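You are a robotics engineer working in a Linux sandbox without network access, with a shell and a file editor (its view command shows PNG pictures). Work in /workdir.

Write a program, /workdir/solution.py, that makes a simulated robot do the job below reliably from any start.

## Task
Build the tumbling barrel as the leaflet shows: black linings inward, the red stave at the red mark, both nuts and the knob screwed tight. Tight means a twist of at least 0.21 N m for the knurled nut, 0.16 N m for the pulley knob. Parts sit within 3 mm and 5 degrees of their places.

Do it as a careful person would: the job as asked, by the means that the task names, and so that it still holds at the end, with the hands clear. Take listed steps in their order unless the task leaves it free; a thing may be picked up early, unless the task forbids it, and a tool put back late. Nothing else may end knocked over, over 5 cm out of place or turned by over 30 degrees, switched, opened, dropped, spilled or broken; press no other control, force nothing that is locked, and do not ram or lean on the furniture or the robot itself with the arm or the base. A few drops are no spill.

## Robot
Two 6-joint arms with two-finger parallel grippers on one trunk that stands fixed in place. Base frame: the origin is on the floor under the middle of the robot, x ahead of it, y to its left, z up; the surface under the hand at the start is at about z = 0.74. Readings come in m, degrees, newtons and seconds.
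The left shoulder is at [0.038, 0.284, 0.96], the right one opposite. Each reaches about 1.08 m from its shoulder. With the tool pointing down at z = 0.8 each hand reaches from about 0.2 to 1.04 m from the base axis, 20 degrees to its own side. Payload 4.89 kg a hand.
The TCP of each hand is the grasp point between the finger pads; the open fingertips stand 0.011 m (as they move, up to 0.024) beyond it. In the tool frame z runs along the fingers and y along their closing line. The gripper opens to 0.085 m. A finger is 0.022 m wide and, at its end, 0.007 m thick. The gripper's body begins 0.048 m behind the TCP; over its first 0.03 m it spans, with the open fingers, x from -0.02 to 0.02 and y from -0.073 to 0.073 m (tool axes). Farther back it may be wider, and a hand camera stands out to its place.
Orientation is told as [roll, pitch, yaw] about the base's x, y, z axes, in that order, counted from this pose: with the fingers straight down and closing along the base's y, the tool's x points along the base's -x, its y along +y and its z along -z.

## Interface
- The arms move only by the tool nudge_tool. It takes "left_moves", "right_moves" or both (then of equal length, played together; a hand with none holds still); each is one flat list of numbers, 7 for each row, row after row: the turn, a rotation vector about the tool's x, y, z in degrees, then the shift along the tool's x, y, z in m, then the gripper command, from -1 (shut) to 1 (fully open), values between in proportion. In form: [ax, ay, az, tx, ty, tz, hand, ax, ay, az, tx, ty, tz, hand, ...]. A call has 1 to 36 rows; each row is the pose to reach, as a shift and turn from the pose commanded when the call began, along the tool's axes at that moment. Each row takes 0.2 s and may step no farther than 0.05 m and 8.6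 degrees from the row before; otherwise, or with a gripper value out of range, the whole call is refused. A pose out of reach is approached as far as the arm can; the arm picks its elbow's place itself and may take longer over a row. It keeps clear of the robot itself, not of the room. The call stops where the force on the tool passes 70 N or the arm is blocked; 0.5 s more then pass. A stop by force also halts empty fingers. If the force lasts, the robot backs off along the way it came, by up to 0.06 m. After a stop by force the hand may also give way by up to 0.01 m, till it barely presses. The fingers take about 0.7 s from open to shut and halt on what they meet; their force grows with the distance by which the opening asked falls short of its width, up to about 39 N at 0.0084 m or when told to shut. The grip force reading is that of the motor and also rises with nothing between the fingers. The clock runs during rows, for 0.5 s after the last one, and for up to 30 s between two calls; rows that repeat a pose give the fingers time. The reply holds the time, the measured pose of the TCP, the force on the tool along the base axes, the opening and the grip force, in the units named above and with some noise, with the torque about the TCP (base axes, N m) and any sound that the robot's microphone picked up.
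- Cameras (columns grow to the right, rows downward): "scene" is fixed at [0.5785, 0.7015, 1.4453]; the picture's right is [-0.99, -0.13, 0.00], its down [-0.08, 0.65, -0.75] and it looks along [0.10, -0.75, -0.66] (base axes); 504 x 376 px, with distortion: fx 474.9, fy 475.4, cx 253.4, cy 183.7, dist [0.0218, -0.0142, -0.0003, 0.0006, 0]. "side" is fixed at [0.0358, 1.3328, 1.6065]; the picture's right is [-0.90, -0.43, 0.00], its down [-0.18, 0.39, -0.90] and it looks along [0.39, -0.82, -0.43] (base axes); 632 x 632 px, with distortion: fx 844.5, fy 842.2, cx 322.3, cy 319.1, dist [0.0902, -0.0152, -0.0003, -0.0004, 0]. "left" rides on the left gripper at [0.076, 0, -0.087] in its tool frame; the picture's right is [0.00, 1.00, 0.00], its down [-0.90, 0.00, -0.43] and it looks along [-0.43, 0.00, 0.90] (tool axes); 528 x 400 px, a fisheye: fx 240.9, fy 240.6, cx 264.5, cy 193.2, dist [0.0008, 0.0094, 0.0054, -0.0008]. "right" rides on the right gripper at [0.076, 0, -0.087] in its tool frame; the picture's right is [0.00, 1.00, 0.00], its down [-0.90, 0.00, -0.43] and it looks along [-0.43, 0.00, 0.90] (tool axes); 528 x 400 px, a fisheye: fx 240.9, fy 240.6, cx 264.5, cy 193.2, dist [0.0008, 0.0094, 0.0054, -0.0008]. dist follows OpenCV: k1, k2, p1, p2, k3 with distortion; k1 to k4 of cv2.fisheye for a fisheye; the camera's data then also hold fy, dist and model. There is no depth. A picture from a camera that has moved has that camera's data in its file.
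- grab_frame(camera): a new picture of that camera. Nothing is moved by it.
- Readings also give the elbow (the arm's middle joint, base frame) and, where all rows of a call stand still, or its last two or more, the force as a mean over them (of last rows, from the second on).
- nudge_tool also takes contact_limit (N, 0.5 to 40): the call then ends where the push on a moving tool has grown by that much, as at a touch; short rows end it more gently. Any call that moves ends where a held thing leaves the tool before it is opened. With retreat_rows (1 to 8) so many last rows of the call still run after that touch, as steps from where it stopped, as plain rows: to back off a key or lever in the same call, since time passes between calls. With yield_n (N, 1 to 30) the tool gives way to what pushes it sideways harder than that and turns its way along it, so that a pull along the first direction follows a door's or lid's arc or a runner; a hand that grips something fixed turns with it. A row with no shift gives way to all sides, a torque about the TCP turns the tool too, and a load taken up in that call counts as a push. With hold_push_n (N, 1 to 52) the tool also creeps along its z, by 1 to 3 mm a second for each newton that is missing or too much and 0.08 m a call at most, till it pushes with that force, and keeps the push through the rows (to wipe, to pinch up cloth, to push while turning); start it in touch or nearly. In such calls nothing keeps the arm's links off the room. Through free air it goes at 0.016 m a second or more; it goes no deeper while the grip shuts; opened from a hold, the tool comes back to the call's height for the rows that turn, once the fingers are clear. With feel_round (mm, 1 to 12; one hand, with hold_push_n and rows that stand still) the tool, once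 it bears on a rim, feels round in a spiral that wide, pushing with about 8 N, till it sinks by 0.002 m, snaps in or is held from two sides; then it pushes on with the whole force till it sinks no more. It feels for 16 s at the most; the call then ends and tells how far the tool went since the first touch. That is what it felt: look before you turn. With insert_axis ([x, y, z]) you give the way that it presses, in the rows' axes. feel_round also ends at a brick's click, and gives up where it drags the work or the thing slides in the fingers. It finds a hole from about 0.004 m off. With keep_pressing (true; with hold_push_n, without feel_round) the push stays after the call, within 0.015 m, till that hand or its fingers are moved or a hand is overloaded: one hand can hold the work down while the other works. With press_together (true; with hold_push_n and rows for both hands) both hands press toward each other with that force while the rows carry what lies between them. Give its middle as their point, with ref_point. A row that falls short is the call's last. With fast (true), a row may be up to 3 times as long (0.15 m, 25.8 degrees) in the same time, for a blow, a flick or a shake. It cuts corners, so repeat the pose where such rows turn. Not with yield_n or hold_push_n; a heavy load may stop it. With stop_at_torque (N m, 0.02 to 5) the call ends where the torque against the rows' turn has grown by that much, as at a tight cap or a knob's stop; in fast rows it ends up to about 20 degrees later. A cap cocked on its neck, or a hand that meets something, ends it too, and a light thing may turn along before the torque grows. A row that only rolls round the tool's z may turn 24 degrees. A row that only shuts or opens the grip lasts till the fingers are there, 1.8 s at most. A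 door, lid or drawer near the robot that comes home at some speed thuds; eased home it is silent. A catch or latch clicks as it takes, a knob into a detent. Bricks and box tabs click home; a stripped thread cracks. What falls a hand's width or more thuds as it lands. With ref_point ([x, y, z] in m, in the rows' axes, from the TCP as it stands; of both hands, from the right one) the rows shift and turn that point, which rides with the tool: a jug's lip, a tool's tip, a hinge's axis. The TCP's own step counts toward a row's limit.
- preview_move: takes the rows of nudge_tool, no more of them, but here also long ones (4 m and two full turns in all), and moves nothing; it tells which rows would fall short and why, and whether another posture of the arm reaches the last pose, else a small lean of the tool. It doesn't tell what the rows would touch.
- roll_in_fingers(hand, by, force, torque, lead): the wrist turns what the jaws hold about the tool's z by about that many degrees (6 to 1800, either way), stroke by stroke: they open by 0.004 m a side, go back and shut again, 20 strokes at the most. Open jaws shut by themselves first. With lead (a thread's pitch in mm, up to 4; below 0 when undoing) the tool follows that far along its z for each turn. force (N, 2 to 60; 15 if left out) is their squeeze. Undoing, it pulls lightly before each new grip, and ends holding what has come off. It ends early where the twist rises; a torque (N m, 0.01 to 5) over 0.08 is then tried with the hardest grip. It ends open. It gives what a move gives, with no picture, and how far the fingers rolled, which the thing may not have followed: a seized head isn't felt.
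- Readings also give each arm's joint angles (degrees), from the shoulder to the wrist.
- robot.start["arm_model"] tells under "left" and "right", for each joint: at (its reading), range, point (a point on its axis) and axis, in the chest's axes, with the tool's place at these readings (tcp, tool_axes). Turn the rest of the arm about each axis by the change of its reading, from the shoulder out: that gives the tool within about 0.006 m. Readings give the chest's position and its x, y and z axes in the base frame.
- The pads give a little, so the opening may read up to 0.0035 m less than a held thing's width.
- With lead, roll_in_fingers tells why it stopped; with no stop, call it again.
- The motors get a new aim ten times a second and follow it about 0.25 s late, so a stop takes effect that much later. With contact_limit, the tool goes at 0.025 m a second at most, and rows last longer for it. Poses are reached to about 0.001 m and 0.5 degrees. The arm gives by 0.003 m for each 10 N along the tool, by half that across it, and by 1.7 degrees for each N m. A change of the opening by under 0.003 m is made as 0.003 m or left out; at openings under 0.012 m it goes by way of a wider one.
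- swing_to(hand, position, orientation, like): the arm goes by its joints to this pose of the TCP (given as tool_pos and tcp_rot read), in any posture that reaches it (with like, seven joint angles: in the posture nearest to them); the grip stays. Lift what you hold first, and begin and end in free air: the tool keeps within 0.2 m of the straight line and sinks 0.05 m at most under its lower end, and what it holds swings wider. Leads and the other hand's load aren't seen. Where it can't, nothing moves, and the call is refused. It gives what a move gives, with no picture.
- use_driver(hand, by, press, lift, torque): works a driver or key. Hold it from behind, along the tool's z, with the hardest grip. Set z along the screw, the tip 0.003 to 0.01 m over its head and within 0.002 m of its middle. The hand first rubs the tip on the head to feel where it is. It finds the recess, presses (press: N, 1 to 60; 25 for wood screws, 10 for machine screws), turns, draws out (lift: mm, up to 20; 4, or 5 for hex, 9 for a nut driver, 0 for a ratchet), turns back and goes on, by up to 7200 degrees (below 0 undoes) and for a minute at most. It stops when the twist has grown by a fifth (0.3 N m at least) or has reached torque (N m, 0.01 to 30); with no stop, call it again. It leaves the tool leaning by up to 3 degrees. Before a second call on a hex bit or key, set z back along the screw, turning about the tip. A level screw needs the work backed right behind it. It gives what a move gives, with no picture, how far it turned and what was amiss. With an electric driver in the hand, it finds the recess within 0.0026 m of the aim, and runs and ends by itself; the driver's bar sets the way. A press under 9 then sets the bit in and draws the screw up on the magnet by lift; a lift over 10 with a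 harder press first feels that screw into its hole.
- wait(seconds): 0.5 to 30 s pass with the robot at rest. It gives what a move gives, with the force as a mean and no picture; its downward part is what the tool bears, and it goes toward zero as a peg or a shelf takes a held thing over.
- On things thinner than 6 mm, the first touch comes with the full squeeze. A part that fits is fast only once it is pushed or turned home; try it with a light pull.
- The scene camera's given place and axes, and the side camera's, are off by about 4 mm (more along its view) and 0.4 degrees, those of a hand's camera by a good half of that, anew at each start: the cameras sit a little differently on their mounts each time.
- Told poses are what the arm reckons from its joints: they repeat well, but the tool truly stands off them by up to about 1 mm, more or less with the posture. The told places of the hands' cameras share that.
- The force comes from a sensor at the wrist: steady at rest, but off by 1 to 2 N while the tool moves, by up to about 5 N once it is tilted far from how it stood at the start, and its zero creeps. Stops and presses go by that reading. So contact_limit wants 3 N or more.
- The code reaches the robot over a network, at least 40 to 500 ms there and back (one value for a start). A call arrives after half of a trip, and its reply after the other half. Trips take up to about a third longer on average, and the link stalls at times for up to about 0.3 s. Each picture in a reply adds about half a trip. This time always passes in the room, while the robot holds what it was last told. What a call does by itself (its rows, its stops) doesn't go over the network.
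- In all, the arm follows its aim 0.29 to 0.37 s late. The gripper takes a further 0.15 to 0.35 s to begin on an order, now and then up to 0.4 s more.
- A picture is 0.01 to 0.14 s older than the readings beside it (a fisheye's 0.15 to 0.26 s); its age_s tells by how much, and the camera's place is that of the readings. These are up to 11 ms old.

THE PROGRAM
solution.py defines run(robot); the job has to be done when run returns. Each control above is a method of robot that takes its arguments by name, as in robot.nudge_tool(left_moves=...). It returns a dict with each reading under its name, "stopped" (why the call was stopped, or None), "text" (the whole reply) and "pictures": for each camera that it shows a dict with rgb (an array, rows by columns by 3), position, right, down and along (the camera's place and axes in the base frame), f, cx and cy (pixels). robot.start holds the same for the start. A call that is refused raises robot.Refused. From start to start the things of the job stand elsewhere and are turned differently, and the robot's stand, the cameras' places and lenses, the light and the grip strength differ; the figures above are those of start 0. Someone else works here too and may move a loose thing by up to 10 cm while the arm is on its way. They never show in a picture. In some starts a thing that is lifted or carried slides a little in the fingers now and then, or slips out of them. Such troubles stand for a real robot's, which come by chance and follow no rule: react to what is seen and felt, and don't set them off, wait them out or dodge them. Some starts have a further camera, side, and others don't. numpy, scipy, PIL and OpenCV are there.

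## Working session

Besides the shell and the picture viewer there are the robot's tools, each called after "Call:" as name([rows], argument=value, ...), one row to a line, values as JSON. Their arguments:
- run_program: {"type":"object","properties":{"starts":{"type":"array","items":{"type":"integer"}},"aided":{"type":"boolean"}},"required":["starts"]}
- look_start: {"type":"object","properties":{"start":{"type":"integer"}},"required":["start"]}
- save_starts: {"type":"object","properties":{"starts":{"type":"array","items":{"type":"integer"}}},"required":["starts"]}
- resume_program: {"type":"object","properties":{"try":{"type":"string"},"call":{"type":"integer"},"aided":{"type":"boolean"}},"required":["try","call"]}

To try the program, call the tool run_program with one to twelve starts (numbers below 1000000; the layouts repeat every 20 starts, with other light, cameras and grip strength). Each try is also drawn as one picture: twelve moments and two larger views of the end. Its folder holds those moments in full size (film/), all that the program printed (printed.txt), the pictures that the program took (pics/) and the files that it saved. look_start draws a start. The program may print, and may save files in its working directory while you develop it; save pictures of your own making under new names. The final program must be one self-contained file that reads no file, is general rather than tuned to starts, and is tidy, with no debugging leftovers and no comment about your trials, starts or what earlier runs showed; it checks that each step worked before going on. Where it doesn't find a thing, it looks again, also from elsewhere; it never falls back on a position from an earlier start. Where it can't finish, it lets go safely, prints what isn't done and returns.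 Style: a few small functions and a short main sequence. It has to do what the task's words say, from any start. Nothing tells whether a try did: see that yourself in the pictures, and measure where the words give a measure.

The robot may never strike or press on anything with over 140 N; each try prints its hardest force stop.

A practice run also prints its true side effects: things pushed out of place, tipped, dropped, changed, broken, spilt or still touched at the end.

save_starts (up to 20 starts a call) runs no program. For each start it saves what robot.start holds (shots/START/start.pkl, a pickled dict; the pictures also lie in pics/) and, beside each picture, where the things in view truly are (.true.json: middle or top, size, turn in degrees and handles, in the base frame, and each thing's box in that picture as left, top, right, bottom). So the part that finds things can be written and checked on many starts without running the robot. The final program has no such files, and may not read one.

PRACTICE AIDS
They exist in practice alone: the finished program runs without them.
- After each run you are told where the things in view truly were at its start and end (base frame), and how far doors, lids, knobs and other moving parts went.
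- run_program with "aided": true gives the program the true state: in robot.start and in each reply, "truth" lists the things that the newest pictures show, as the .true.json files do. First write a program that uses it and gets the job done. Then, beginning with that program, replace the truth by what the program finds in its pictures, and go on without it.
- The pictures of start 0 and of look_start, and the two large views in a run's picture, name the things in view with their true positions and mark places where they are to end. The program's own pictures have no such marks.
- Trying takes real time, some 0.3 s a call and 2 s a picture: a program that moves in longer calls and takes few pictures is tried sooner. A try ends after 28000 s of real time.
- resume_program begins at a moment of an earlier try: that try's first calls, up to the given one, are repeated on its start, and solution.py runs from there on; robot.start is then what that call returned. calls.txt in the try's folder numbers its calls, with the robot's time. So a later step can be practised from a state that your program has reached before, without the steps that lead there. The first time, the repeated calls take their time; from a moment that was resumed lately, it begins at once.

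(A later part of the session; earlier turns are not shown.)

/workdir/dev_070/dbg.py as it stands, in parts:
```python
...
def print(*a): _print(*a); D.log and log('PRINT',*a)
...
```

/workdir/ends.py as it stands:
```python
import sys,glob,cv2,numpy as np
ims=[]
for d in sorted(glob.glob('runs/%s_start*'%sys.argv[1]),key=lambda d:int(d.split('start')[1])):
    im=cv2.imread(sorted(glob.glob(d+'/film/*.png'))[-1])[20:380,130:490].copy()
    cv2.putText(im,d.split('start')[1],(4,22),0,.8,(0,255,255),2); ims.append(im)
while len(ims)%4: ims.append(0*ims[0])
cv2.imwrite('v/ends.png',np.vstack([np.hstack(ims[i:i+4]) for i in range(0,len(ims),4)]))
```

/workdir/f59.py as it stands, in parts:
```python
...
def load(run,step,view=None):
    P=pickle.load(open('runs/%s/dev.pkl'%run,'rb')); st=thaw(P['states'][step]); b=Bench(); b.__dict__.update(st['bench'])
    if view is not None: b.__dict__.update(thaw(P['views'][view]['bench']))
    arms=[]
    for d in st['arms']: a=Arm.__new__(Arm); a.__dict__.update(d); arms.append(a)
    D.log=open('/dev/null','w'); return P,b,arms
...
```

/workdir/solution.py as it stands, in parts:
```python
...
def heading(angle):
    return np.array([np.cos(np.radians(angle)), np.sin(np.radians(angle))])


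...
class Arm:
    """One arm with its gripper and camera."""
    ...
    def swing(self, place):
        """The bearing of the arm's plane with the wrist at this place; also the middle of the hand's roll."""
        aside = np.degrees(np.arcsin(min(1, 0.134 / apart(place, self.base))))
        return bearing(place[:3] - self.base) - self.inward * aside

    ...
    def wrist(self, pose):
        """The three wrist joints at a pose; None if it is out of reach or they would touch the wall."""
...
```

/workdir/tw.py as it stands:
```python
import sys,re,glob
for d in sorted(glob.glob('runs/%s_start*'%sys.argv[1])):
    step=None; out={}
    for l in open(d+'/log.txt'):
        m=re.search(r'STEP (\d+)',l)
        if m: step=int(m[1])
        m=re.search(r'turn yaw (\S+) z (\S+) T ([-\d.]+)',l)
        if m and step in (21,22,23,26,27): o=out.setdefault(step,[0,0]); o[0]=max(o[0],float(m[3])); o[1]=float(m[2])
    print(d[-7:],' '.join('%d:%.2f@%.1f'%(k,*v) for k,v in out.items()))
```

Call:
run_program(starts=[98,99,100,101,102,103,104,105,106,107,108,109])

```text
start 98: the program ran to its end; ended at 1536 s after 820 calls; force stops 0; side effects: none; picture: runs/071_start98/film.png
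truly, at the start (base frame, m): barrel foot middle [0.583, -0.002, 0.824], turned -83.0 degrees; barrel stave middle [0.586, 0.256, 0.806], turned 102.0 degrees; barrel stave middle [0.635, 0.267, 0.806], turned 102.0 degrees; barrel stave middle [0.683, 0.278, 0.806], turned 102.0 degrees; barrel stave middle [0.732, 0.288, 0.806], turned 102.0 degrees; red hatch stave middle [0.603, 0.178, 0.806], turned 102.0 degrees; barrel stave middle [0.652, 0.189, 0.806], turned 102.0 degrees; barrel stave middle [0.7, 0.199, 0.806], turned 102.0 degrees; barrel stave middle [0.749, 0.21, 0.806], turned 102.0 degrees; lifter bar middle [0.606, 0.327, 0.8], turned -78.0 degrees; lifter bar middle [0.684, 0.344, 0.8], turned -78.0 degrees; barrel top plate middle [0.678, -0.3, 0.776], turned 175.0 degrees; nylon spacer middle [0.441, 0.187, 0.744], turned 58.0 degrees; nylon spacer middle [0.43, 0.003, 0.744], turned 77.0 degrees; belt pulley middle [0.469, -0.385, 0.748], turned 61.0 degrees; knurled nut middle [0.512, -0.233, 0.746], turned -8.0 degrees
truly, at the end (base frame, m): barrel foot middle [0.583, -0.002, 0.824], turned -83.0 degrees; barrel stave middle [0.644, -0.018, 0.812], turned -105.0 degrees; barrel stave middle [0.6, 0.059, 0.812], turned -16.0 degrees; barrel stave middle [0.552, 0.053, 0.812], turned 29.0 degrees; barrel stave middle [0.522, 0.015, 0.812], turned 75.0 degrees; red hatch stave middle [0.528, -0.033, 0.812], turned 120.0 degrees; barrel stave middle [0.567, -0.062, 0.812], turned 164.0 degrees; barrel stave middle [0.614, -0.056, 0.812], turned -150.0 degrees; barrel stave middle [0.638, 0.03, 0.812], turned -60.0 degrees; lifter bar middle [0.579, 0.028, 0.806], turned -83.0 degrees; lifter bar middle [0.587, -0.032, 0.806], turned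 -83.0 degrees; barrel top plate middle [0.583, -0.001, 0.9], turned 96.0 degrees; nylon spacer middle [0.593, -0.086, 0.886], turned 15.0 degrees; nylon spacer middle [0.573, 0.083, 0.886], turned 67.0 degrees; belt pulley middle [0.583, -0.001, 0.914], turned 98.0 degrees; knurled nut middle [0.593, -0.086, 0.897], turned 73.0 degrees
Trouble with the knob: the right arm cannot reach [  0.649  -0.483   0.766 -15.      0.    -90.   ].
Trouble with the knob: the knob is no longer where it was.
The barrel is built.
calls 820 t 1535.6 views 104

start 99: the program ran to its end; ended at 1904 s after 887 calls; force stops 0; side effects: none; picture: runs/071_start99/film.png
truly, at the start (base frame, m): barrel foot middle [0.822, -0.025, 0.824], turned 84.0 degrees; barrel stave middle [0.727, 0.272, 0.806], turned 93.0 degrees; barrel stave middle [0.777, 0.274, 0.806], turned 93.0 degrees; barrel stave middle [0.827, 0.276, 0.806], turned 93.0 degrees; barrel stave middle [0.877, 0.278, 0.806], turned 93.0 degrees; red hatch stave middle [0.731, 0.192, 0.806], turned 93.0 degrees; barrel stave middle [0.781, 0.194, 0.806], turned 93.0 degrees; barrel stave middle [0.831, 0.196, 0.806], turned 93.0 degrees; barrel stave middle [0.881, 0.199, 0.806], turned 93.0 degrees; lifter bar middle [0.759, 0.338, 0.8], turned -87.0 degrees; lifter bar middle [0.839, 0.342, 0.8], turned -87.0 degrees; barrel top plate middle [0.841, -0.263, 0.776], turned 1.0 degrees; nylon spacer middle [0.663, -0.049, 0.744], turned -111.0 degrees; nylon spacer middle [0.652, 0.044, 0.744], turned 122.0 degrees; belt pulley middle [0.792, -0.427, 0.748], turned -116.0 degrees; knurled nut middle [0.692, -0.244, 0.746], turned 44.0 degrees
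truly, at the end (base frame, m): barrel foot middle [0.719, -0.004, 0.824], turned 84.0 degrees; barrel stave middle [0.659, -0.021, 0.812], turned 107.0 degrees; barrel stave middle [0.689, -0.059, 0.812], turned 152.0 degrees; barrel stave middle [0.738, -0.064, 0.812], turned -164.0 degrees; barrel stave middle [0.775, -0.034, 0.812], turned -118.0 degrees; red hatch stave middle [0.78, 0.015, 0.812], turned -73.0 degrees; barrel stave middle [0.749, 0.051, 0.812], turned -28.0 degrees; barrel stave middle [0.701, 0.057, 0.812], turned 17.0 degrees; barrel stave middle [0.664, 0.027, 0.812], turned 61.0 degrees; lifter bar middle [0.716, -0.034, 0.806], turned 84.0 degrees; lifter bar middle [0.722, 0.026, 0.806], turned 84.0 degrees; barrel top plate middle [0.72, -0.004, 0.9], turned -96.0 degrees; nylon spacer middle [0.712, -0.089, 0.886], turned -113.0 degrees; nylon spacer middle [0.729, 0.08, 0.886], turned 149.0 degrees; belt pulley middle [0.72, -0.004, 0.914], turned -100.0 degrees; knurled nut middle [0.728, 0.081, 0.897], turned 156.0 degrees
Trouble with the spacer: the spacer is no longer where it was.
The barrel is built.
calls 887 t 1903.5 views 106

start 100: the program ran to its end; ended at 1826 s after 833 calls; force stops 0; side effects: none; picture: runs/071_start100/film.png
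truly, at the start (base frame, m): barrel foot middle [0.779, -0.047, 0.824], turned -89.0 degrees; barrel stave middle [0.669, 0.235, 0.806], turned 103.0 degrees; barrel stave middle [0.717, 0.246, 0.806], turned 103.0 degrees; barrel stave middle [0.766, 0.258, 0.806], turned 103.0 degrees; barrel stave middle [0.815, 0.269, 0.806], turned 103.0 degrees; red hatch stave middle [0.686, 0.157, 0.806], turned 103.0 degrees; barrel stave middle [0.735, 0.168, 0.806], turned 103.0 degrees; barrel stave middle [0.784, 0.18, 0.806], turned 103.0 degrees; barrel stave middle [0.833, 0.191, 0.806], turned 103.0 degrees; lifter bar middle [0.688, 0.307, 0.8], turned -77.0 degrees; lifter bar middle [0.766, 0.324, 0.8], turned -77.0 degrees; barrel top plate middle [0.841, -0.343, 0.776], turned -87.0 degrees; nylon spacer middle [0.591, 0.014, 0.744], turned 117.0 degrees; nylon spacer middle [0.688, -0.197, 0.744], turned 82.0 degrees; belt pulley middle [0.597, -0.475, 0.748], turned -9.0 degrees; knurled nut middle [0.695, -0.352, 0.746], turned -25.0 degrees
truly, at the end (base frame, m): barrel foot middle [0.716, -0.013, 0.824], turned -89.0 degrees; barrel stave middle [0.774, 0.012, 0.812], turned -67.0 degrees; barrel stave middle [0.74, 0.046, 0.812], turned -22.0 degrees; barrel stave middle [0.691, 0.045, 0.812], turned 23.0 degrees; barrel stave middle [0.658, 0.01, 0.812], turned 68.0 degrees; red hatch stave middle [0.658, -0.038, 0.812], turned 113.0 degrees; barrel stave middle [0.694, -0.072, 0.812], turned 158.0 degrees; barrel stave middle [0.741, -0.071, 0.812], turned -157.0 degrees; barrel stave middle [0.775, -0.036, 0.812], turned -112.0 degrees; lifter bar middle [0.716, 0.017, 0.806], turned -89.0 degrees; lifter bar middle [0.717, -0.043, 0.806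], turned -89.0 degrees; barrel top plate middle [0.716, -0.013, 0.9], turned -90.0 degrees; nylon spacer middle [0.716, -0.098, 0.886], turned 115.0 degrees; nylon spacer middle [0.715, 0.072, 0.886], turned 63.0 degrees; belt pulley middle [0.716, -0.013, 0.914], turned 0.0 degrees; knurled nut middle [0.717, -0.098, 0.897], turned 94.0 degrees
The barrel is built.
calls 833 t 1825.5 views 88

start 101: the program ran to its end; ended at 1574 s after 873 calls; force stops 0; side effects: none; picture: runs/071_start101/film.png
truly, at the start (base frame, m): barrel foot middle [0.775, -0.012, 0.824], turned 13.0 degrees; barrel stave middle [0.699, 0.302, 0.806], turned 75.0 degrees; barrel stave middle [0.747, 0.289, 0.806], turned 75.0 degrees; barrel stave middle [0.796, 0.276, 0.806], turned 75.0 degrees; barrel stave middle [0.844, 0.262, 0.806], turned 75.0 degrees; red hatch stave middle [0.678, 0.225, 0.806], turned 75.0 degrees; barrel stave middle [0.726, 0.212, 0.806], turned 75.0 degrees; barrel stave middle [0.774, 0.198, 0.806], turned 75.0 degrees; barrel stave middle [0.823, 0.185, 0.806], turned 75.0 degrees; lifter bar middle [0.75, 0.355, 0.8], turned -105.0 degrees; lifter bar middle [0.827, 0.334, 0.8], turned -105.0 degrees; barrel top plate middle [0.84, -0.261, 0.776], turned -93.0 degrees; nylon spacer middle [0.582, -0.089, 0.744], turned 71.0 degrees; nylon spacer middle [0.593, 0.078, 0.744], turned 22.0 degrees; belt pulley middle [0.625, -0.447, 0.748], turned 70.0 degrees; knurled nut middle [0.623, -0.264, 0.746], turned -84.0 degrees
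truly, at the end (base frame, m): barrel foot middle [0.723, -0.001, 0.824], turned 14.0 degrees; barrel stave middle [0.713, -0.063, 0.812], turned 172.0 degrees; barrel stave middle [0.673, -0.039, 0.812], turned 126.0 degrees; barrel stave middle [0.685, 0.049, 0.812], turned 36.0 degrees; barrel stave middle [0.661, 0.008, 0.812], turned 81.0 degrees; red hatch stave middle [0.76, -0.051, 0.812], turned -144.0 degrees; barrel stave middle [0.732, 0.061, 0.812], turned -8.0 degrees; barrel stave middle [0.785, -0.009, 0.812], turned -98.0 degrees; barrel stave middle [0.773, 0.037, 0.812], turned -54.0 degrees; lifter bar middle [0.694, -0.008, 0.806], turned -166.0 degrees; lifter bar middle [0.752, 0.006, 0.806], turned -166.0 degrees; barrel top plate middle [0.723, -0.002, 0.9], turned 14.0 degrees; nylon spacer middle [0.64, -0.022, 0.886], turned 89.0 degrees; nylon spacer middle [0.805, 0.019, 0.886], turned 64.0 degrees; belt pulley middle [0.723, -0.002, 0.914], turned 100.0 degrees; knurled nut middle [0.64, -0.022, 0.897], turned 32.0 degrees
Trouble with the spacer: the fingers missed the spacer.
The barrel is built.
calls 873 t 1574.5 views 104

start 102: the program ran to its end; ended at 1449 s after 721 calls; force stops 0; side effects: none; picture: runs/071_start102/film.png
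truly, at the start (base frame, m): barrel foot middle [0.585, -0.132, 0.824], turned -86.0 degrees; barrel stave middle [0.491, 0.197, 0.806], turned 73.0 degrees; barrel stave middle [0.539, 0.183, 0.806], turned 73.0 degrees; barrel stave middle [0.587, 0.168, 0.806], turned 73.0 degrees; barrel stave middle [0.634, 0.153, 0.806], turned 73.0 degrees; red hatch stave middle [0.467, 0.121, 0.806], turned 73.0 degrees; barrel stave middle [0.515, 0.106, 0.806], turned 73.0 degrees; barrel stave middle [0.563, 0.091, 0.806], turned 73.0 degrees; barrel stave middle [0.611, 0.077, 0.806], turned 73.0 degrees; lifter bar middle [0.544, 0.249, 0.8], turned -107.0 degrees; lifter bar middle [0.62, 0.225, 0.8], turned -107.0 degrees; barrel top plate middle [0.605, -0.362, 0.776], turned -87.0 degrees; nylon spacer middle [0.44, -0.192, 0.744], turned 139.0 degrees; nylon spacer middle [0.437, -0.081, 0.744], turned 179.0 degrees; belt pulley middle [0.853, -0.394, 0.748], turned 163.0 degrees; knurled nut middle [0.461, -0.302, 0.746], turned 81.0 degrees
truly, at the end (base frame, m): barrel foot middle [0.586, -0.132, 0.824], turned -86.0 degrees; barrel stave middle [0.526, -0.111, 0.812], turned 72.0 degrees; barrel stave middle [0.558, -0.075, 0.812], turned 26.0 degrees; barrel stave middle [0.606, -0.072, 0.812], turned -18.0 degrees; barrel stave middle [0.641, -0.103, 0.812], turned -63.0 degrees; red hatch stave middle [0.53, -0.16, 0.812], turned 117.0 degrees; barrel stave middle [0.646, -0.151, 0.812], turned -108.0 degrees; barrel stave middle [0.614, -0.188, 0.812], turned -154.0 degrees; barrel stave middle [0.566, -0.191, 0.812], turned 162.0 degrees; lifter bar middle [0.584, -0.101, 0.806], turned 94.0 degrees; lifter bar middle [0.588, -0.162, 0.806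], turned 94.0 degrees; barrel top plate middle [0.585, -0.131, 0.9], turned -86.0 degrees; nylon spacer middle [0.579, -0.047, 0.886], turned 142.0 degrees; nylon spacer middle [0.591, -0.216, 0.886], turned 158.0 degrees; belt pulley middle [0.585, -0.132, 0.914], turned -176.0 degrees; knurled nut middle [0.592, -0.216, 0.897], turned 163.0 degrees
The barrel is built.
calls 721 t 1449.1 views 81

start 103: the program ran to its end; ended at 1415 s after 757 calls; force stops 0; side effects: none; picture: runs/071_start103/film.png
truly, at the start (base frame, m): barrel foot middle [0.736, -0.005, 0.824], turned -82.0 degrees; barrel stave middle [0.701, 0.29, 0.806], turned 83.0 degrees; barrel stave middle [0.751, 0.284, 0.806], turned 83.0 degrees; barrel stave middle [0.801, 0.278, 0.806], turned 83.0 degrees; barrel stave middle [0.85, 0.271, 0.806], turned 83.0 degrees; red hatch stave middle [0.692, 0.211, 0.806], turned 83.0 degrees; barrel stave middle [0.741, 0.204, 0.806], turned 83.0 degrees; barrel stave middle [0.791, 0.198, 0.806], turned 83.0 degrees; barrel stave middle [0.84, 0.192, 0.806], turned 83.0 degrees; lifter bar middle [0.744, 0.35, 0.8], turned -97.0 degrees; lifter bar middle [0.824, 0.34, 0.8], turned -97.0 degrees; barrel top plate middle [0.759, -0.259, 0.776], turned -164.0 degrees; nylon spacer middle [0.549, -0.161, 0.744], turned -51.0 degrees; nylon spacer middle [0.569, 0.108, 0.744], turned 99.0 degrees; belt pulley middle [0.642, -0.476, 0.748], turned -113.0 degrees; knurled nut middle [0.535, -0.229, 0.746], turned 163.0 degrees
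truly, at the end (base frame, m): barrel foot middle [0.722, -0.002, 0.824], turned -82.0 degrees; barrel stave middle [0.689, 0.053, 0.812], turned 31.0 degrees; barrel stave middle [0.776, 0.031, 0.812], turned -59.0 degrees; barrel stave middle [0.738, 0.06, 0.812], turned -15.0 degrees; barrel stave middle [0.661, 0.013, 0.812], turned 76.0 degrees; red hatch stave middle [0.669, -0.034, 0.812], turned 121.0 degrees; barrel stave middle [0.707, -0.063, 0.812], turned 166.0 degrees; barrel stave middle [0.755, -0.055, 0.812], turned -150.0 degrees; barrel stave middle [0.784, -0.017, 0.812], turned -104.0 degrees; lifter bar middle [0.718, 0.028, 0.806], turned 99.0 degrees; lifter bar middle [0.726, -0.031, 0.806], turned 99.0 degrees; barrel top plate middle [0.722, -0.001, 0.9], turned -82.0 degrees; nylon spacer middle [0.711, 0.083, 0.886], turned -57.0 degrees; nylon spacer middle [0.733, -0.086, 0.886], turned 76.0 degrees; belt pulley middle [0.722, -0.001, 0.914], turned 8.0 degrees; knurled nut middle [0.734, -0.086, 0.897], turned -107.0 degrees
The barrel is built.
calls 757 t 1415.4 views 88

start 104: the program ran to its end; ended at 1529 s after 817 calls; force stops 0; side effects: none; picture: runs/071_start104/film.png
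truly, at the start (base frame, m): barrel foot middle [0.845, -0.003, 0.824], turned -104.0 degrees; barrel stave middle [0.688, 0.3, 0.806], turned 75.0 degrees; barrel stave middle [0.737, 0.287, 0.806], turned 75.0 degrees; barrel stave middle [0.785, 0.274, 0.806], turned 75.0 degrees; barrel stave middle [0.833, 0.262, 0.806], turned 75.0 degrees; red hatch stave middle [0.668, 0.223, 0.806], turned 75.0 degrees; barrel stave middle [0.716, 0.21, 0.806], turned 75.0 degrees; barrel stave middle [0.765, 0.197, 0.806], turned 75.0 degrees; barrel stave middle [0.813, 0.184, 0.806], turned 75.0 degrees; lifter bar middle [0.739, 0.354, 0.8], turned -105.0 degrees; lifter bar middle [0.816, 0.333, 0.8], turned -105.0 degrees; barrel top plate middle [0.868, -0.259, 0.776], turned 7.0 degrees; nylon spacer middle [0.706, -0.389, 0.744], turned 106.0 degrees; nylon spacer middle [0.674, -0.061, 0.744], turned 175.0 degrees; belt pulley middle [0.803, -0.472, 0.748], turned -50.0 degrees; knurled nut middle [0.683, -0.183, 0.746], turned 96.0 degrees
truly, at the end (base frame, m): barrel foot middle [0.722, -0.002, 0.824], turned -103.0 degrees; barrel stave middle [0.671, 0.035, 0.812], turned 54.0 degrees; barrel stave middle [0.712, 0.06, 0.812], turned 9.0 degrees; barrel stave middle [0.784, 0.008, 0.812], turned -81.0 degrees; barrel stave middle [0.759, 0.049, 0.812], turned -36.0 degrees; red hatch stave middle [0.66, -0.013, 0.812], turned 99.0 degrees; barrel stave middle [0.773, -0.04, 0.812], turned -126.0 degrees; barrel stave middle [0.686, -0.054, 0.812], turned 144.0 degrees; barrel stave middle [0.733, -0.064, 0.812], turned -171.0 degrees; lifter bar middle [0.729, 0.027, 0.806], turned 77.0 degrees; lifter bar middle [0.715, -0.031, 0.806], turned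 77.0 degrees; barrel top plate middle [0.722, -0.003, 0.9], turned 76.0 degrees; nylon spacer middle [0.741, 0.08, 0.886], turned 142.0 degrees; nylon spacer middle [0.702, -0.085, 0.886], turned -160.0 degrees; belt pulley middle [0.722, -0.002, 0.914], turned 72.0 degrees; knurled nut middle [0.703, -0.085, 0.897], turned 161.0 degrees
Trouble with the spacer: the fingers missed the spacer.
The barrel is built.
calls 817 t 1528.8 views 101

start 105: the program ran to its end; ended at 1448 s after 723 calls; force stops 0; side effects: none; picture: runs/071_start105/film.png
truly, at the start (base frame, m): barrel foot middle [0.607, 0.003, 0.824], turned -93.0 degrees; barrel stave middle [0.563, 0.249, 0.806], turned 113.0 degrees; barrel stave middle [0.609, 0.269, 0.806], turned 113.0 degrees; barrel stave middle [0.655, 0.289, 0.806], turned 113.0 degrees; barrel stave middle [0.701, 0.308, 0.806], turned 113.0 degrees; red hatch stave middle [0.595, 0.176, 0.806], turned 113.0 degrees; barrel stave middle [0.641, 0.195, 0.806], turned 113.0 degrees; barrel stave middle [0.687, 0.215, 0.806], turned 113.0 degrees; barrel stave middle [0.733, 0.235, 0.806], turned 113.0 degrees; lifter bar middle [0.57, 0.323, 0.8], turned -67.0 degrees; lifter bar middle [0.643, 0.354, 0.8], turned -67.0 degrees; barrel top plate middle [0.669, -0.254, 0.776], turned -110.0 degrees; nylon spacer middle [0.768, 0.085, 0.744], turned -141.0 degrees; nylon spacer middle [0.407, 0.027, 0.744], turned -179.0 degrees; belt pulley middle [0.559, -0.456, 0.748], turned 29.0 degrees; knurled nut middle [0.462, -0.158, 0.746], turned -72.0 degrees
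truly, at the end (base frame, m): barrel foot middle [0.607, 0.003, 0.824], turned -94.0 degrees; barrel stave middle [0.664, -0.025, 0.812], turned -116.0 degrees; barrel stave middle [0.634, 0.059, 0.812], turned -26.0 degrees; barrel stave middle [0.587, 0.062, 0.812], turned 18.0 degrees; barrel stave middle [0.55, 0.03, 0.812], turned 64.0 degrees; red hatch stave middle [0.548, -0.018, 0.812], turned 109.0 degrees; barrel stave middle [0.58, -0.054, 0.812], turned 154.0 degrees; barrel stave middle [0.628, -0.057, 0.812], turned -161.0 degrees; barrel stave middle [0.667, 0.023, 0.812], turned -71.0 degrees; lifter bar middle [0.609, 0.032, 0.806], turned -94.0 degrees; lifter bar middle [0.605, -0.028, 0.806], turned -94.0 degrees; barrel top plate middle [0.607, 0.003, 0.9], turned -94.0 degrees; nylon spacer middle [0.601, -0.082, 0.886], turned -109.0 degrees; nylon spacer middle [0.613, 0.087, 0.886], turned 162.0 degrees; belt pulley middle [0.607, 0.003, 0.914], turned 87.0 degrees; knurled nut middle [0.602, -0.082, 0.897], turned 4.0 degrees
The barrel is built.
calls 723 t 1448.4 views 83

start 106: the program ran to its end; ended at 1605 s after 823 calls; force stops 0; side effects: none; picture: runs/071_start106/film.png
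truly, at the start (base frame, m): barrel foot middle [0.709, -0.002, 0.824], turned 80.0 degrees; barrel stave middle [0.628, 0.302, 0.806], turned 75.0 degrees; barrel stave middle [0.677, 0.289, 0.806], turned 75.0 degrees; barrel stave middle [0.725, 0.276, 0.806], turned 75.0 degrees; barrel stave middle [0.774, 0.264, 0.806], turned 75.0 degrees; red hatch stave middle [0.608, 0.224, 0.806], turned 75.0 degrees; barrel stave middle [0.657, 0.212, 0.806], turned 75.0 degrees; barrel stave middle [0.705, 0.199, 0.806], turned 75.0 degrees; barrel stave middle [0.753, 0.186, 0.806], turned 75.0 degrees; lifter bar middle [0.679, 0.356, 0.8], turned -105.0 degrees; lifter bar middle [0.756, 0.335, 0.8], turned -105.0 degrees; barrel top plate middle [0.727, -0.248, 0.776], turned -87.0 degrees; nylon spacer middle [0.526, 0.182, 0.744], turned -13.0 degrees; nylon spacer middle [0.543, -0.07, 0.744], turned 156.0 degrees; belt pulley middle [0.796, -0.495, 0.748], turned -101.0 degrees; knurled nut middle [0.577, -0.347, 0.746], turned -91.0 degrees
truly, at the end (base frame, m): barrel foot middle [0.709, -0.002, 0.824], turned 80.0 degrees; barrel stave middle [0.762, -0.037, 0.812], turned -123.0 degrees; barrel stave middle [0.723, -0.064, 0.812], turned -168.0 degrees; barrel stave middle [0.676, -0.055, 0.812], turned 147.0 degrees; barrel stave middle [0.648, -0.016, 0.812], turned 102.0 degrees; red hatch stave middle [0.771, 0.011, 0.812], turned -78.0 degrees; barrel stave middle [0.656, 0.032, 0.812], turned 57.0 degrees; barrel stave middle [0.697, 0.06, 0.812], turned 12.0 degrees; barrel stave middle [0.743, 0.051, 0.812], turned -33.0 degrees; lifter bar middle [0.704, -0.031, 0.806], turned 80.0 degrees; lifter bar middle [0.715, 0.028, 0.806], turned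 79.0 degrees; barrel top plate middle [0.71, -0.002, 0.9], turned -101.0 degrees; nylon spacer middle [0.725, 0.081, 0.886], turned -33.0 degrees; nylon spacer middle [0.694, -0.086, 0.886], turned 154.0 degrees; belt pulley middle [0.71, -0.002, 0.914], turned -14.0 degrees; knurled nut middle [0.694, -0.086, 0.897], turned 35.0 degrees
Trouble with the nut: the fingers missed the nut.
Trouble with the nut: the nut has slipped out of the fingers.
The barrel is built.
calls 823 t 1604.5 views 107

start 107: the program ran to its end; ended at 1676 s after 920 calls; force stops 0; side effects: none; picture: runs/071_start107/film.png
truly, at the start (base frame, m): barrel foot middle [0.86, -0.002, 0.824], turned -100.0 degrees; barrel stave middle [0.709, 0.33, 0.806], turned 59.0 degrees; barrel stave middle [0.752, 0.305, 0.806], turned 59.0 degrees; barrel stave middle [0.795, 0.279, 0.806], turned 59.0 degrees; barrel stave middle [0.838, 0.253, 0.806], turned 59.0 degrees; red hatch stave middle [0.668, 0.262, 0.806], turned 59.0 degrees; barrel stave middle [0.711, 0.236, 0.806], turned 59.0 degrees; barrel stave middle [0.754, 0.21, 0.806], turned 59.0 degrees; barrel stave middle [0.796, 0.184, 0.806], turned 59.0 degrees; lifter bar middle [0.773, 0.368, 0.8], turned -121.0 degrees; lifter bar middle [0.841, 0.327, 0.8], turned -121.0 degrees; barrel top plate middle [0.85, -0.255, 0.776], turned -90.0 degrees; nylon spacer middle [0.634, -0.217, 0.744], turned 30.0 degrees; nylon spacer middle [0.691, -0.176, 0.744], turned 157.0 degrees; belt pulley middle [0.907, -0.531, 0.748], turned -167.0 degrees; knurled nut middle [0.678, -0.093, 0.746], turned -6.0 degrees
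truly, at the end (base frame, m): barrel foot middle [0.722, 0.0, 0.824], turned -100.0 degrees; barrel stave middle [0.668, 0.033, 0.812], turned 58.0 degrees; barrel stave middle [0.707, 0.061, 0.812], turned 13.0 degrees; barrel stave middle [0.755, 0.053, 0.812], turned -32.0 degrees; barrel stave middle [0.783, 0.015, 0.812], turned -77.0 degrees; red hatch stave middle [0.661, -0.015, 0.812], turned 103.0 degrees; barrel stave middle [0.776, -0.033, 0.812], turned -122.0 degrees; barrel stave middle [0.737, -0.062, 0.812], turned -167.0 degrees; barrel stave middle [0.69, -0.054, 0.812], turned 148.0 degrees; lifter bar middle [0.727, 0.029, 0.806], turned 80.0 degrees; lifter bar middle [0.717, -0.03, 0.806], turned 80.0 degrees; barrel top plate middle [0.722, 0.0, 0.9], turned -100.0 degrees; nylon spacer middle [0.737, 0.084, 0.886], turned 31.0 degrees; nylon spacer middle [0.707, -0.084, 0.886], turned 143.0 degrees; belt pulley middle [0.722, 0.001, 0.914], turned -101.0 degrees; knurled nut middle [0.708, -0.084, 0.897], turned 74.0 degrees
Trouble with the spacer: the fingers missed the spacer.
The barrel is built.
calls 920 t 1676.0 views 102

start 108: the program ran to its end; ended at 1492 s after 791 calls; force stops 0; side effects: none; picture: runs/071_start108/film.png
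truly, at the start (base frame, m): barrel foot middle [0.779, -0.106, 0.824], turned -86.0 degrees; barrel stave middle [0.743, 0.187, 0.806], turned 71.0 degrees; barrel stave middle [0.79, 0.17, 0.806], turned 71.0 degrees; barrel stave middle [0.838, 0.154, 0.806], turned 71.0 degrees; barrel stave middle [0.885, 0.138, 0.806], turned 71.0 degrees; red hatch stave middle [0.717, 0.111, 0.806], turned 71.0 degrees; barrel stave middle [0.764, 0.095, 0.806], turned 71.0 degrees; barrel stave middle [0.812, 0.078, 0.806], turned 71.0 degrees; barrel stave middle [0.859, 0.062, 0.806], turned 71.0 degrees; lifter bar middle [0.797, 0.237, 0.8], turned -109.0 degrees; lifter bar middle [0.873, 0.211, 0.8], turned -109.0 degrees; barrel top plate middle [0.822, -0.334, 0.776], turned -92.0 degrees; nylon spacer middle [0.613, 0.073, 0.744], turned -21.0 degrees; nylon spacer middle [0.556, -0.188, 0.744], turned 106.0 degrees; belt pulley middle [0.679, -0.528, 0.748], turned -140.0 degrees; knurled nut middle [0.607, -0.366, 0.746], turned 126.0 degrees
truly, at the end (base frame, m): barrel foot middle [0.685, -0.057, 0.824], turned -86.0 degrees; barrel stave middle [0.742, -0.029, 0.812], turned -63.0 degrees; barrel stave middle [0.705, 0.003, 0.812], turned -19.0 degrees; barrel stave middle [0.657, -0.001, 0.812], turned 26.0 degrees; barrel stave middle [0.626, -0.038, 0.812], turned 71.0 degrees; red hatch stave middle [0.629, -0.085, 0.812], turned 117.0 degrees; barrel stave middle [0.667, -0.117, 0.812], turned 162.0 degrees; barrel stave middle [0.714, -0.113, 0.812], turned -154.0 degrees; barrel stave middle [0.745, -0.077, 0.812], turned -109.0 degrees; lifter bar middle [0.683, -0.027, 0.806], turned 94.0 degrees; lifter bar middle [0.687, -0.087, 0.806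], turned 94.0 degrees; barrel top plate middle [0.685, -0.057, 0.9], turned -86.0 degrees; nylon spacer middle [0.69, -0.142, 0.886], turned -35.0 degrees; nylon spacer middle [0.68, 0.028, 0.886], turned 112.0 degrees; belt pulley middle [0.685, -0.057, 0.914], turned -90.0 degrees; knurled nut middle [0.68, 0.028, 0.897], turned -149.0 degrees
Trouble with the nut: the fingers missed the nut.
The barrel is built.
calls 791 t 1492.4 views 100

start 109: the program ran to its end; ended at 1944 s after 1059 calls; force stops 0; side effects: none; picture: runs/071_start109/film.png
truly, at the start (base frame, m): barrel foot middle [0.715, -0.054, 0.824], turned -79.0 degrees; barrel stave middle [0.566, 0.2, 0.806], turned 101.0 degrees; barrel stave middle [0.615, 0.21, 0.806], turned 101.0 degrees; barrel stave middle [0.664, 0.219, 0.806], turned 101.0 degrees; barrel stave middle [0.713, 0.229, 0.806], turned 101.0 degrees; red hatch stave middle [0.581, 0.122, 0.806], turned 101.0 degrees; barrel stave middle [0.63, 0.131, 0.806], turned 101.0 degrees; barrel stave middle [0.679, 0.141, 0.806], turned 101.0 degrees; barrel stave middle [0.728, 0.15, 0.806], turned 101.0 degrees; lifter bar middle [0.588, 0.271, 0.8], turned -79.0 degrees; lifter bar middle [0.666, 0.286, 0.8], turned -79.0 degrees; barrel top plate middle [0.728, -0.308, 0.776], turned -171.0 degrees; nylon spacer middle [0.554, -0.309, 0.744], turned -122.0 degrees; nylon spacer middle [0.493, -0.443, 0.744], turned -144.0 degrees; belt pulley middle [0.836, -0.536, 0.748], turned 161.0 degrees; knurled nut middle [0.55, -0.367, 0.746], turned -73.0 degrees
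truly, at the end (base frame, m): barrel foot middle [0.696, -0.041, 0.824], turned -79.0 degrees; barrel stave middle [0.634, -0.027, 0.812], turned 78.0 degrees; barrel stave middle [0.708, 0.021, 0.812], turned -12.0 degrees; barrel stave middle [0.748, -0.005, 0.812], turned -57.0 degrees; barrel stave middle [0.661, 0.013, 0.812], turned 33.0 degrees; red hatch stave middle [0.643, -0.075, 0.812], turned 123.0 degrees; barrel stave middle [0.731, -0.093, 0.812], turned -146.0 degrees; barrel stave middle [0.683, -0.102, 0.812], turned 168.0 degrees; barrel stave middle [0.758, -0.052, 0.812], turned -102.0 degrees; lifter bar middle [0.69, -0.011, 0.806], turned -79.0 degrees; lifter bar middle [0.701, -0.07, 0.806], turned -79.0 degrees; barrel top plate middle [0.696, -0.04, 0.9], turned -80.0 degrees; nylon spacer middle [0.71, -0.124, 0.886], turned -174.0 degrees; nylon spacer middle [0.679, 0.043, 0.886], turned -108.0 degrees; belt pulley middle [0.696, -0.041, 0.914], turned -169.0 degrees; knurled nut middle [0.711, -0.124, 0.897], turned 31.0 degrees
Trouble with a lifter bar: the lifter bar has slipped out of the fingers.
Trouble with a lifter bar: the lifter bar has slipped out of the fingers.
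Trouble with the top plate: the top plate does not go home.
Trouble with the pulley: the right arm cannot reach [  0.836  -0.536   0.763 -14.772  -2.605 -80.   ].
Trouble with the pulley: the right arm cannot reach [  0.836  -0.536   0.763 -14.772  -2.605 -80.   ].
Trouble with the pulley: the right arm cannot reach [  0.836  -0.536   0.763 -14.772  -2.605 -80.   ].
Trouble with the knob: the knob has slipped out of the fingers.
The barrel is built.
calls 1059 t 1943.5 views 162
```

```bash
cd /workdir && cp dev_070/solution_final.py solution.py && python3 tw.py 071; python3 ends.py 071; grep -h "SOUND\|STOP" runs/071_*/log.txt | cut -c1-140 | head -20
```

```text
tart100 21:0.32@914.8 22:0.36@915.4 23:0.32@915.3 26:0.32@945.0 27:0.33@946.8
tart101 21:0.36@915.6 22:0.36@914.4 23:0.36@915.5 26:0.18@945.1 27:0.30@946.8
tart102 21:0.36@914.9 22:0.36@915.0 23:0.38@915.4 26:0.29@945.2 27:0.80@946.4
tart103 21:0.35@915.2 22:0.35@915.4 23:0.35@915.1 26:0.29@944.8 27:0.29@946.6
tart104 21:0.40@915.4 22:0.36@915.7 23:0.41@915.6 26:0.28@944.8 27:0.29@946.1
tart105 21:0.36@915.0 22:0.35@915.0 23:0.42@915.3 26:0.33@945.7 27:0.34@946.4
tart106 21:0.35@914.9 22:0.38@915.0 23:0.49@915.6 26:0.28@945.6 27:0.30@945.4
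tart107 21:0.37@914.2 22:0.32@915.4 23:0.36@914.6 26:0.31@944.9 27:0.33@947.0
tart108 21:0.38@914.7 22:0.38@915.4 23:0.42@915.5 26:0.28@945.1 27:0.31@946.0
tart109 21:0.35@915.4 22:0.35@915.1 23:0.37@915.8 26:0.28@945.2 27:0.34@946.2
start98 21:0.36@915.3 22:0.37@915.0 23:0.38@916.2 26:0.28@945.1 27:0.30@946.2
start99 21:0.35@914.8 22:0.41@915.4 23:0.41@915.4 26:0.29@945.2 27:0.28@946.7
730 1572    STOP stopped in row 3 (right hand): it sank and bears again, or is held from two sides; the commanded pose is now t
765 1362    STOP stopped in row 3 (right hand): it sank and bears again, or is held from two sides; the commanded pose is now t
635 1253    STOP stopped in row 3 (right hand): it sank and bears again, or is held from two sides; the commanded pose is now t
121 228    STOP stopped in row 3 (left hand): it sank and bears again, or is held from two sides; the commanded pose is now th
424 766    STOP stopped in row 3 (right hand): it sank and bears again, or is held from two sides; the commanded pose is now t
654 1204    STOP stopped in row 3 (right hand): it sank and bears again, or is held from two sides; the commanded pose is now t
615 1209    STOP stopped in row 3 (right hand): it sank and bears again, or is held from two sides; the commanded pose is now t
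464 854    STOP stopped in row 14 (right hand): the held thing left the tool; the commanded pose is now the measured one
755 1454    STOP stopped in row 3 (right hand): it sank and bears again, or is held from two sides; the commanded pose is now t
263 486    STOP stopped in row 3 (left hand): it sank and bears again, or is held from two sides; the commanded pose is now th
392 730    STOP stopped in row 3 (right hand): it sank and bears again, or is held from two sides; the commanded pose is now t
705 1299    STOP stopped in row 3 (right hand): it sank and bears again, or is held from two sides; the commanded pose is now t
72 130    STOP stopped in row 9 (left hand): the held thing left the tool; the commanded pose is now the measured one
113 210    STOP stopped in row 5 (left hand): the held thing left the tool; the commanded pose is now the measured one
186 355    STOP stopped in row 3 (left hand): it sank and bears again, or is held from two sides; the commanded pose is now th
427 775    STOP stopped in row 3 (right hand): it sank and bears again, or is held from two sides; the commanded pose is now t
429 783    STOP stopped in row 3 (right hand): it sank and bears again, or is held from two sides; the commanded pose is now t
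947 1714    STOP stopped in row 15 (right hand): the held thing left the tool; the commanded pose is now the measured one
947 1714    SOUND heard: thud
537 1136    STOP stopped in row 3 (right hand): it sank and bears again, or is held from two sides; the commanded pose is now t
```

View /workdir/v/ends.png

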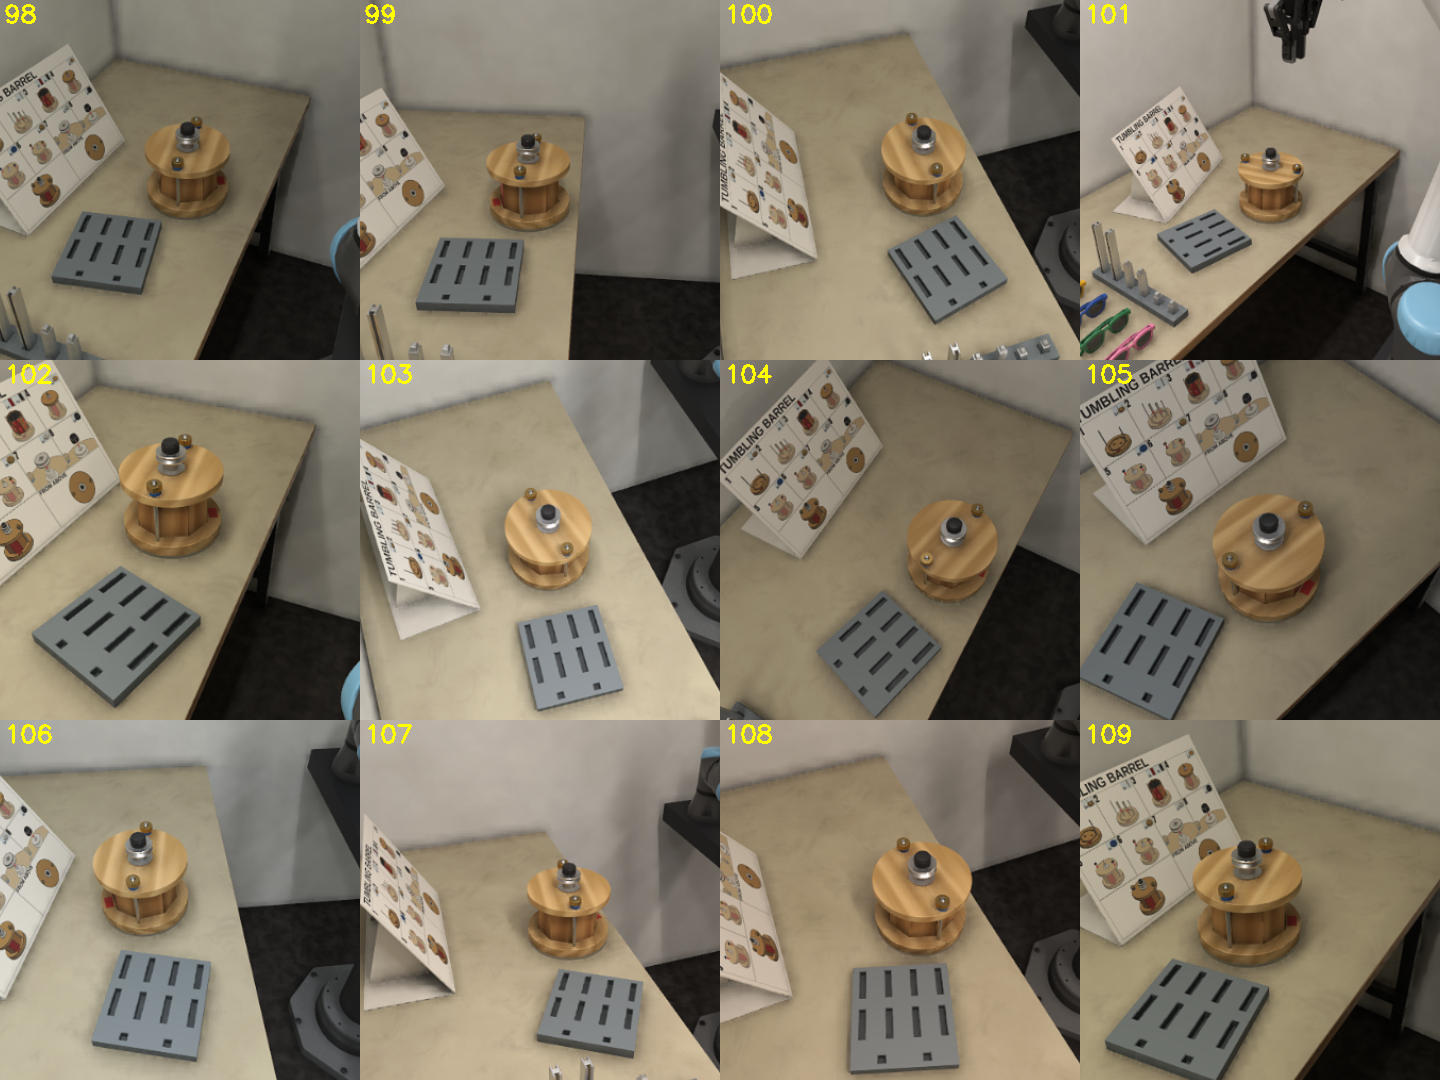

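```bash
cd /workdir && awk '/STEP 24/,/STEP 25/' runs/071_start109/log.txt | grep -v "look \|  fit \|loose" | cut -c1-150 | head -30; python3 - <<'E'
import pickle,numpy as np,sys
sys.path.insert(0,'.')
import solution as S
for run,pose in (('071_start109',[0.836,-0.536,0.763,-14.772,-2.605,-80]),('071_start98',[0.649,-0.483,0.766,-15,0,-90])):
    st=pickle.load(open(f'runs/{run}/dev.pkl','rb'))['states'][26]
    a=S.Arm.__new__(S.Arm); a.__dict__.update(st['arms'][1]); wall=a.wall; a.wall=-9
    j=a.wrist(np.array(pose)); print(run,'wall',wall,st['bench']['wall'],'unreached',a.unreached)
    if j is not None:
        left=np.append(S.heading(a.swing(j[2])+90),0)
        print(' joints y-wall',j[:,1]-wall,'reach',np.linalg.norm(np.cross(j[0]-a.base,left)))
E
grep -l "cannot reach" runs/0[3-7]*/printed.txt | head -20; awk '/STEP 14/,/STEP 15/' runs/071_start109/log.txt | grep -v "look \|loose" | cut -c1-150 | head -40
```

```text
740 1365 STEP 24 the pulley
740 1365   plan_grasp -> [835.0 -534.8 763.2|-14.8 -2.6 -80.0]
746 1378   search find_flat m0.93 d [0.8 -0.9 0.0|0.0 0.0 -18.0] at [835.8 -535.9 740.0|0.0 0.0 -18.0]
746 1378   find_flat pulley  0.33 [835.8 -535.9 740.0|0.0 0.0 -18.0]
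747 1379 PRINT Trouble with the pulley: the right arm cannot reach [  0.836  -0.536   0.763 -14.772  -2.605 -80.   ].
782 1427   recover -> None
793 1444   search find_flat m0.53 d [-8.8 -0.8 10.3|-6.0 28.7 3.9] at [686.6 -41.6 892.3|-6.0 28.7 284.5]
793 1444   find_flat pulley  -0.07 [686.6 -41.6 892.3|-6.0 28.7 284.5]
793 1444   search find_flat m0.36 d [5.9 1.7 -2.6|14.3 -22.1 34.5] at [701.4 -39.0 903.4|14.3 -22.1 315.1]
793 1444   find_flat pulley  -0.24 [701.4 -39.0 903.4|14.3 -22.1 315.1]
793 1444   plan_grasp -> [837.5 -534.8 763.2|-14.8 -2.6 -80.0]
799 1459   search find_flat m0.97 d [-1.5 -1.0 0.0|0.0 0.0 70.3] at [836.0 -536.0 740.0|0.0 0.0 70.3]
799 1459   find_flat pulley  0.37 [836.0 -536.0 740.0|0.0 0.0 70.3]
800 1460 PRINT Trouble with the pulley: the right arm cannot reach [  0.836  -0.536   0.763 -14.772  -2.605 -80.   ].
829 1502   recover -> None
840 1519   search find_flat m0.53 d [-3.4 -2.6 6.7|-11.8 10.6 5.3] at [692.0 -43.2 888.7|-11.8 10.6 285.8]
840 1519   find_flat pulley  -0.07 [692.0 -43.2 888.7|-11.8 10.6 285.8]
840 1519   search find_flat m0.34 d [3.3 7.6 -5.6|33.4 -17.9 14.5] at [698.7 -33.0 900.4|33.4 -17.9 295.1]
840 1519   find_flat pulley  -0.26 [698.7 -33.0 900.4|33.4 -17.9 295.1]
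840 1519   plan_grasp -> [837.5 -534.8 763.2|-14.8 -2.6 -80.0]
846 1535   search find_flat m0.90 d [-1.8 -1.0 0.0|0.0 0.0 69.4] at [835.7 -536.0 740.0|0.0 0.0 69.4]
846 1535   find_flat pulley  0.30 [835.7 -536.0 740.0|0.0 0.0 69.4]
847 1536 PRINT Trouble with the pulley: the right arm cannot reach [  0.836  -0.536   0.763 -14.772  -2.605 -80.   ].
876 1578   recover -> None
889 1596   search find_flat m0.53 d [-8.5 -0.0 9.7|-3.0 27.9 5.5] at [687.0 -40.7 891.7|-3.0 27.9 285.9]
889 1596   find_flat pulley  -0.07 [687.0 -40.7 891.7|-3.0 27.9 285.9]
889 1596   search find_flat m0.34 d [7.0 3.5 -0.4|22.5 -37.7 17.1] at [702.5 -37.2 905.6|22.5 -37.7 297.5]
889 1596   find_flat pulley  -0.26 [702.5 -37.2 905.6|22.5 -37.7 297.5]
889 1596   plan_grasp -> [837.1 -537.0 763.9|-19.2 -16.1 -50.0]
894 1611   search find_flat m0.92 d [-2.1 1.9 0.0|0.0 0.0 -17.6] at [835.4 -535.6 740.0|0.0 0.0 -17.6]
071_start109 wall -0.6425 -0.6425 unreached []
 joints y-wall [0.06929376 0.1924508  0.16818218] reach 0.6562672862028919
071_start98 wall -0.59 -0.59 unreached []
 joints y-wall [0.06874588 0.19239876 0.16963421] reach 0.47503735150057935
runs/031_start25/printed.txt
runs/033_start25/printed.txt
runs/034_start25/printed.txt
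runs/040_start15/printed.txt
runs/054_start54/printed.txt
runs/055_start54/printed.txt
runs/060_start54/printed.txt
runs/061_start54/printed.txt
runs/062_start54/printed.txt
runs/063_start54/printed.txt
runs/071_start109/printed.txt
runs/071_start98/printed.txt
398 714 STEP 14 the top plate
409 731   fit measure_barrel m0.75 d [-0.0 -1.5 0.0|0.0 0.0 -0.2] 
409 731   plan_grasp -> [722.5 -307.6 787.6|0.0 0.0 -80.9]
412 741   search sight m0.96 d [5.1 -0.6 0.0|0.0 0.0 0.0] at [727.5 -308.2 740.0|0.0 0.0 9.1]
414 744   feel close_on [-0.6 -0.7 0.4|0.1 -0.2 -0.1] F [0.3 0.1 1. ] w 0.0525
415 746   grip 0.0296 F [-0.5  0.   1. ] 27.6
421 758   fit has_slid m0.17 d [1.5 0.0 0.0|0.0 0.0 0.0] 
424 766   feel press_home [0.7 -0.5 9.6|0.1 -0.1 0.1] F [ 0.3 -0.2 -0.7] w 0.0296
425 768   feel press_home [0.0 0.1 9.6|0.0 0.0 -0.0] F [ 0.  -0.7 -1.2] w 0.0296
426 769   feel press_home [0.0 0.0 9.6|0.0 0.0 0.0] F [ 0.3 -0.5 -0.8] w 0.0296
427 775    STOP stopped in row 3 (right hand): it sank and bears again, or is held from two sides; the commanded pose is now t
428 776   feel press_home [0.2 -0.2 9.3|0.0 -0.1 -0.0] F [ 0.2 -0.3 -1.1] w 0.0296
429 783    STOP stopped in row 3 (right hand): it sank and bears again, or is held from two sides; the commanded pose is now t
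430 784   feel press_home [-0.1 0.0 9.3|-0.1 -0.1 -0.0] F [-0.1  0.3 -1.2] w 0.0296
430 784 PRINT Trouble with the top plate: the top plate does not go home.
432 787   free_spot -> [ 0.7067 -0.2899  0.74  ]
435 798   feel set_aside [-0.0 -0.1 11.4|-0.1 0.1 0.0] F [ 0.4  0.3 -2.1] w 0.0296
437 800   set_aside -> None
451 820   fit measure_barrel m0.79 d [-0.7 0.3 0.0|0.0 0.0 -0.2] 
471 846   search find_large m0.81 d [-0.1 -0.6 2.7|0.0 0.0 89.3] at [707.4 -290.6 742.7|0.0 0.0 89.3]
471 846   recover -> None
482 863   fit measure_barrel m0.77 d [0.1 0.1 0.0|0.0 0.0 0.2] 
482 863   plan_grasp -> [707.4 -290.6 787.6|0.0 0.0 -0.7]
487 872   search sight m0.83 d [-1.1 0.7 0.0|0.0 0.0 0.0] at [706.3 -289.9 740.0|0.0 0.0 89.3]
489 875   feel close_on [-0.6 0.1 0.1|-0.0 -0.1 0.0] F [ 0.5 -0.3  0.9] w 0.0525
490 877   grip 0.0296 F [ 0.5 -1.   1. ] 28.0
494 886   fit has_slid m0.73 d [0.1 0.0 0.0|0.0 0.0 0.0] 
497 894   feel press_home [0.8 -0.0 4.2|-0.0 -0.0 -0.1] F [ 0.7 -0.2 -1.7] w 0.0296
499 896 STEP 15 the spacer
```

```bash
cd /workdir && for s in 101 104 106 107 108; do echo == $s; grep -v "look \|  fit \|search\|feel" runs/071_start$s/log.txt | awk '/find_flat/{last=$0} /loose/{if(f){print "  then:",$0; f=0}} /grip/{g=$0} /missed/{print last; print g; f=1}' | cut -c1-170; done; echo; grep -h "find_flat pulley" runs/0[5-7]*/log.txt | awk '{z=$8; split(z,a,"|"); if (a[1]>850) print $5}' | sort -n | tail -12 | tr '\n' ' '
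```

```text
== 101
417 747   find_flat spacer  0.40 [593.6 167.4 740.0|0.0 0.0 30.1]
420 752   grip 0.0 F [ 0.1  0.7 -0.1] 19.1
  then: 456 802   loose knob[ 838. -420.] nut[ 625. -265.] nut[ 620. -205.] pulley[ 625. -448.] spacer[678. 125.]
== 104
387 718   find_flat spacer  0.40 [655.5 -241.6 740.0|0.0 0.0 15.0]
390 723   grip 0.0 F [-0.3 -0.5  0.1] 26.0
  then: 424 770   loose nut[ 690. -325.] spacer[ 735. -268.] spacer[ 708. -390.] nut[ 685. -183.] pulley[ 803. -473.] knob[ 995. -423.]
== 106
402 755   find_flat nut  0.30 [577.3 -346.7 740.0|0.0 0.0 0.0]
405 760   grip 0.0 F [-0.6  1.5  0. ] 35.2
  then: 439 810   loose nut[ 723. -450.] pulley[ 798. -495.] nut[ 648. -403.] knob[ 800. -413.]
== 107
419 775   find_flat spacer  0.37 [690.4 -175.3 740.0|0.0 0.0 0.0]
422 780   grip 0.0 F [-0.1  0.2 -0.5] 18.0
  then: 456 832   loose nut[ 633. -353.] nut[ 640. -133.] pulley[ 908. -533.] knob[ 925. -403.] spacer[ 628. -230.]
== 108
475 868   find_flat nut  0.30 [663.4 -416.4 740.0|0.0 0.0 0.0]
478 874   grip 0.0 F [-0.2  0.5  0.7] 26.6
  then: 514 924   loose nut[ 585. -365.] knob[ 825. -483.] pulley[ 680. -528.]

-0.28 -0.26 -0.26 -0.26 -0.25 -0.24 -0.15 -0.12 -0.08 -0.07 -0.07 -0.07 
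```

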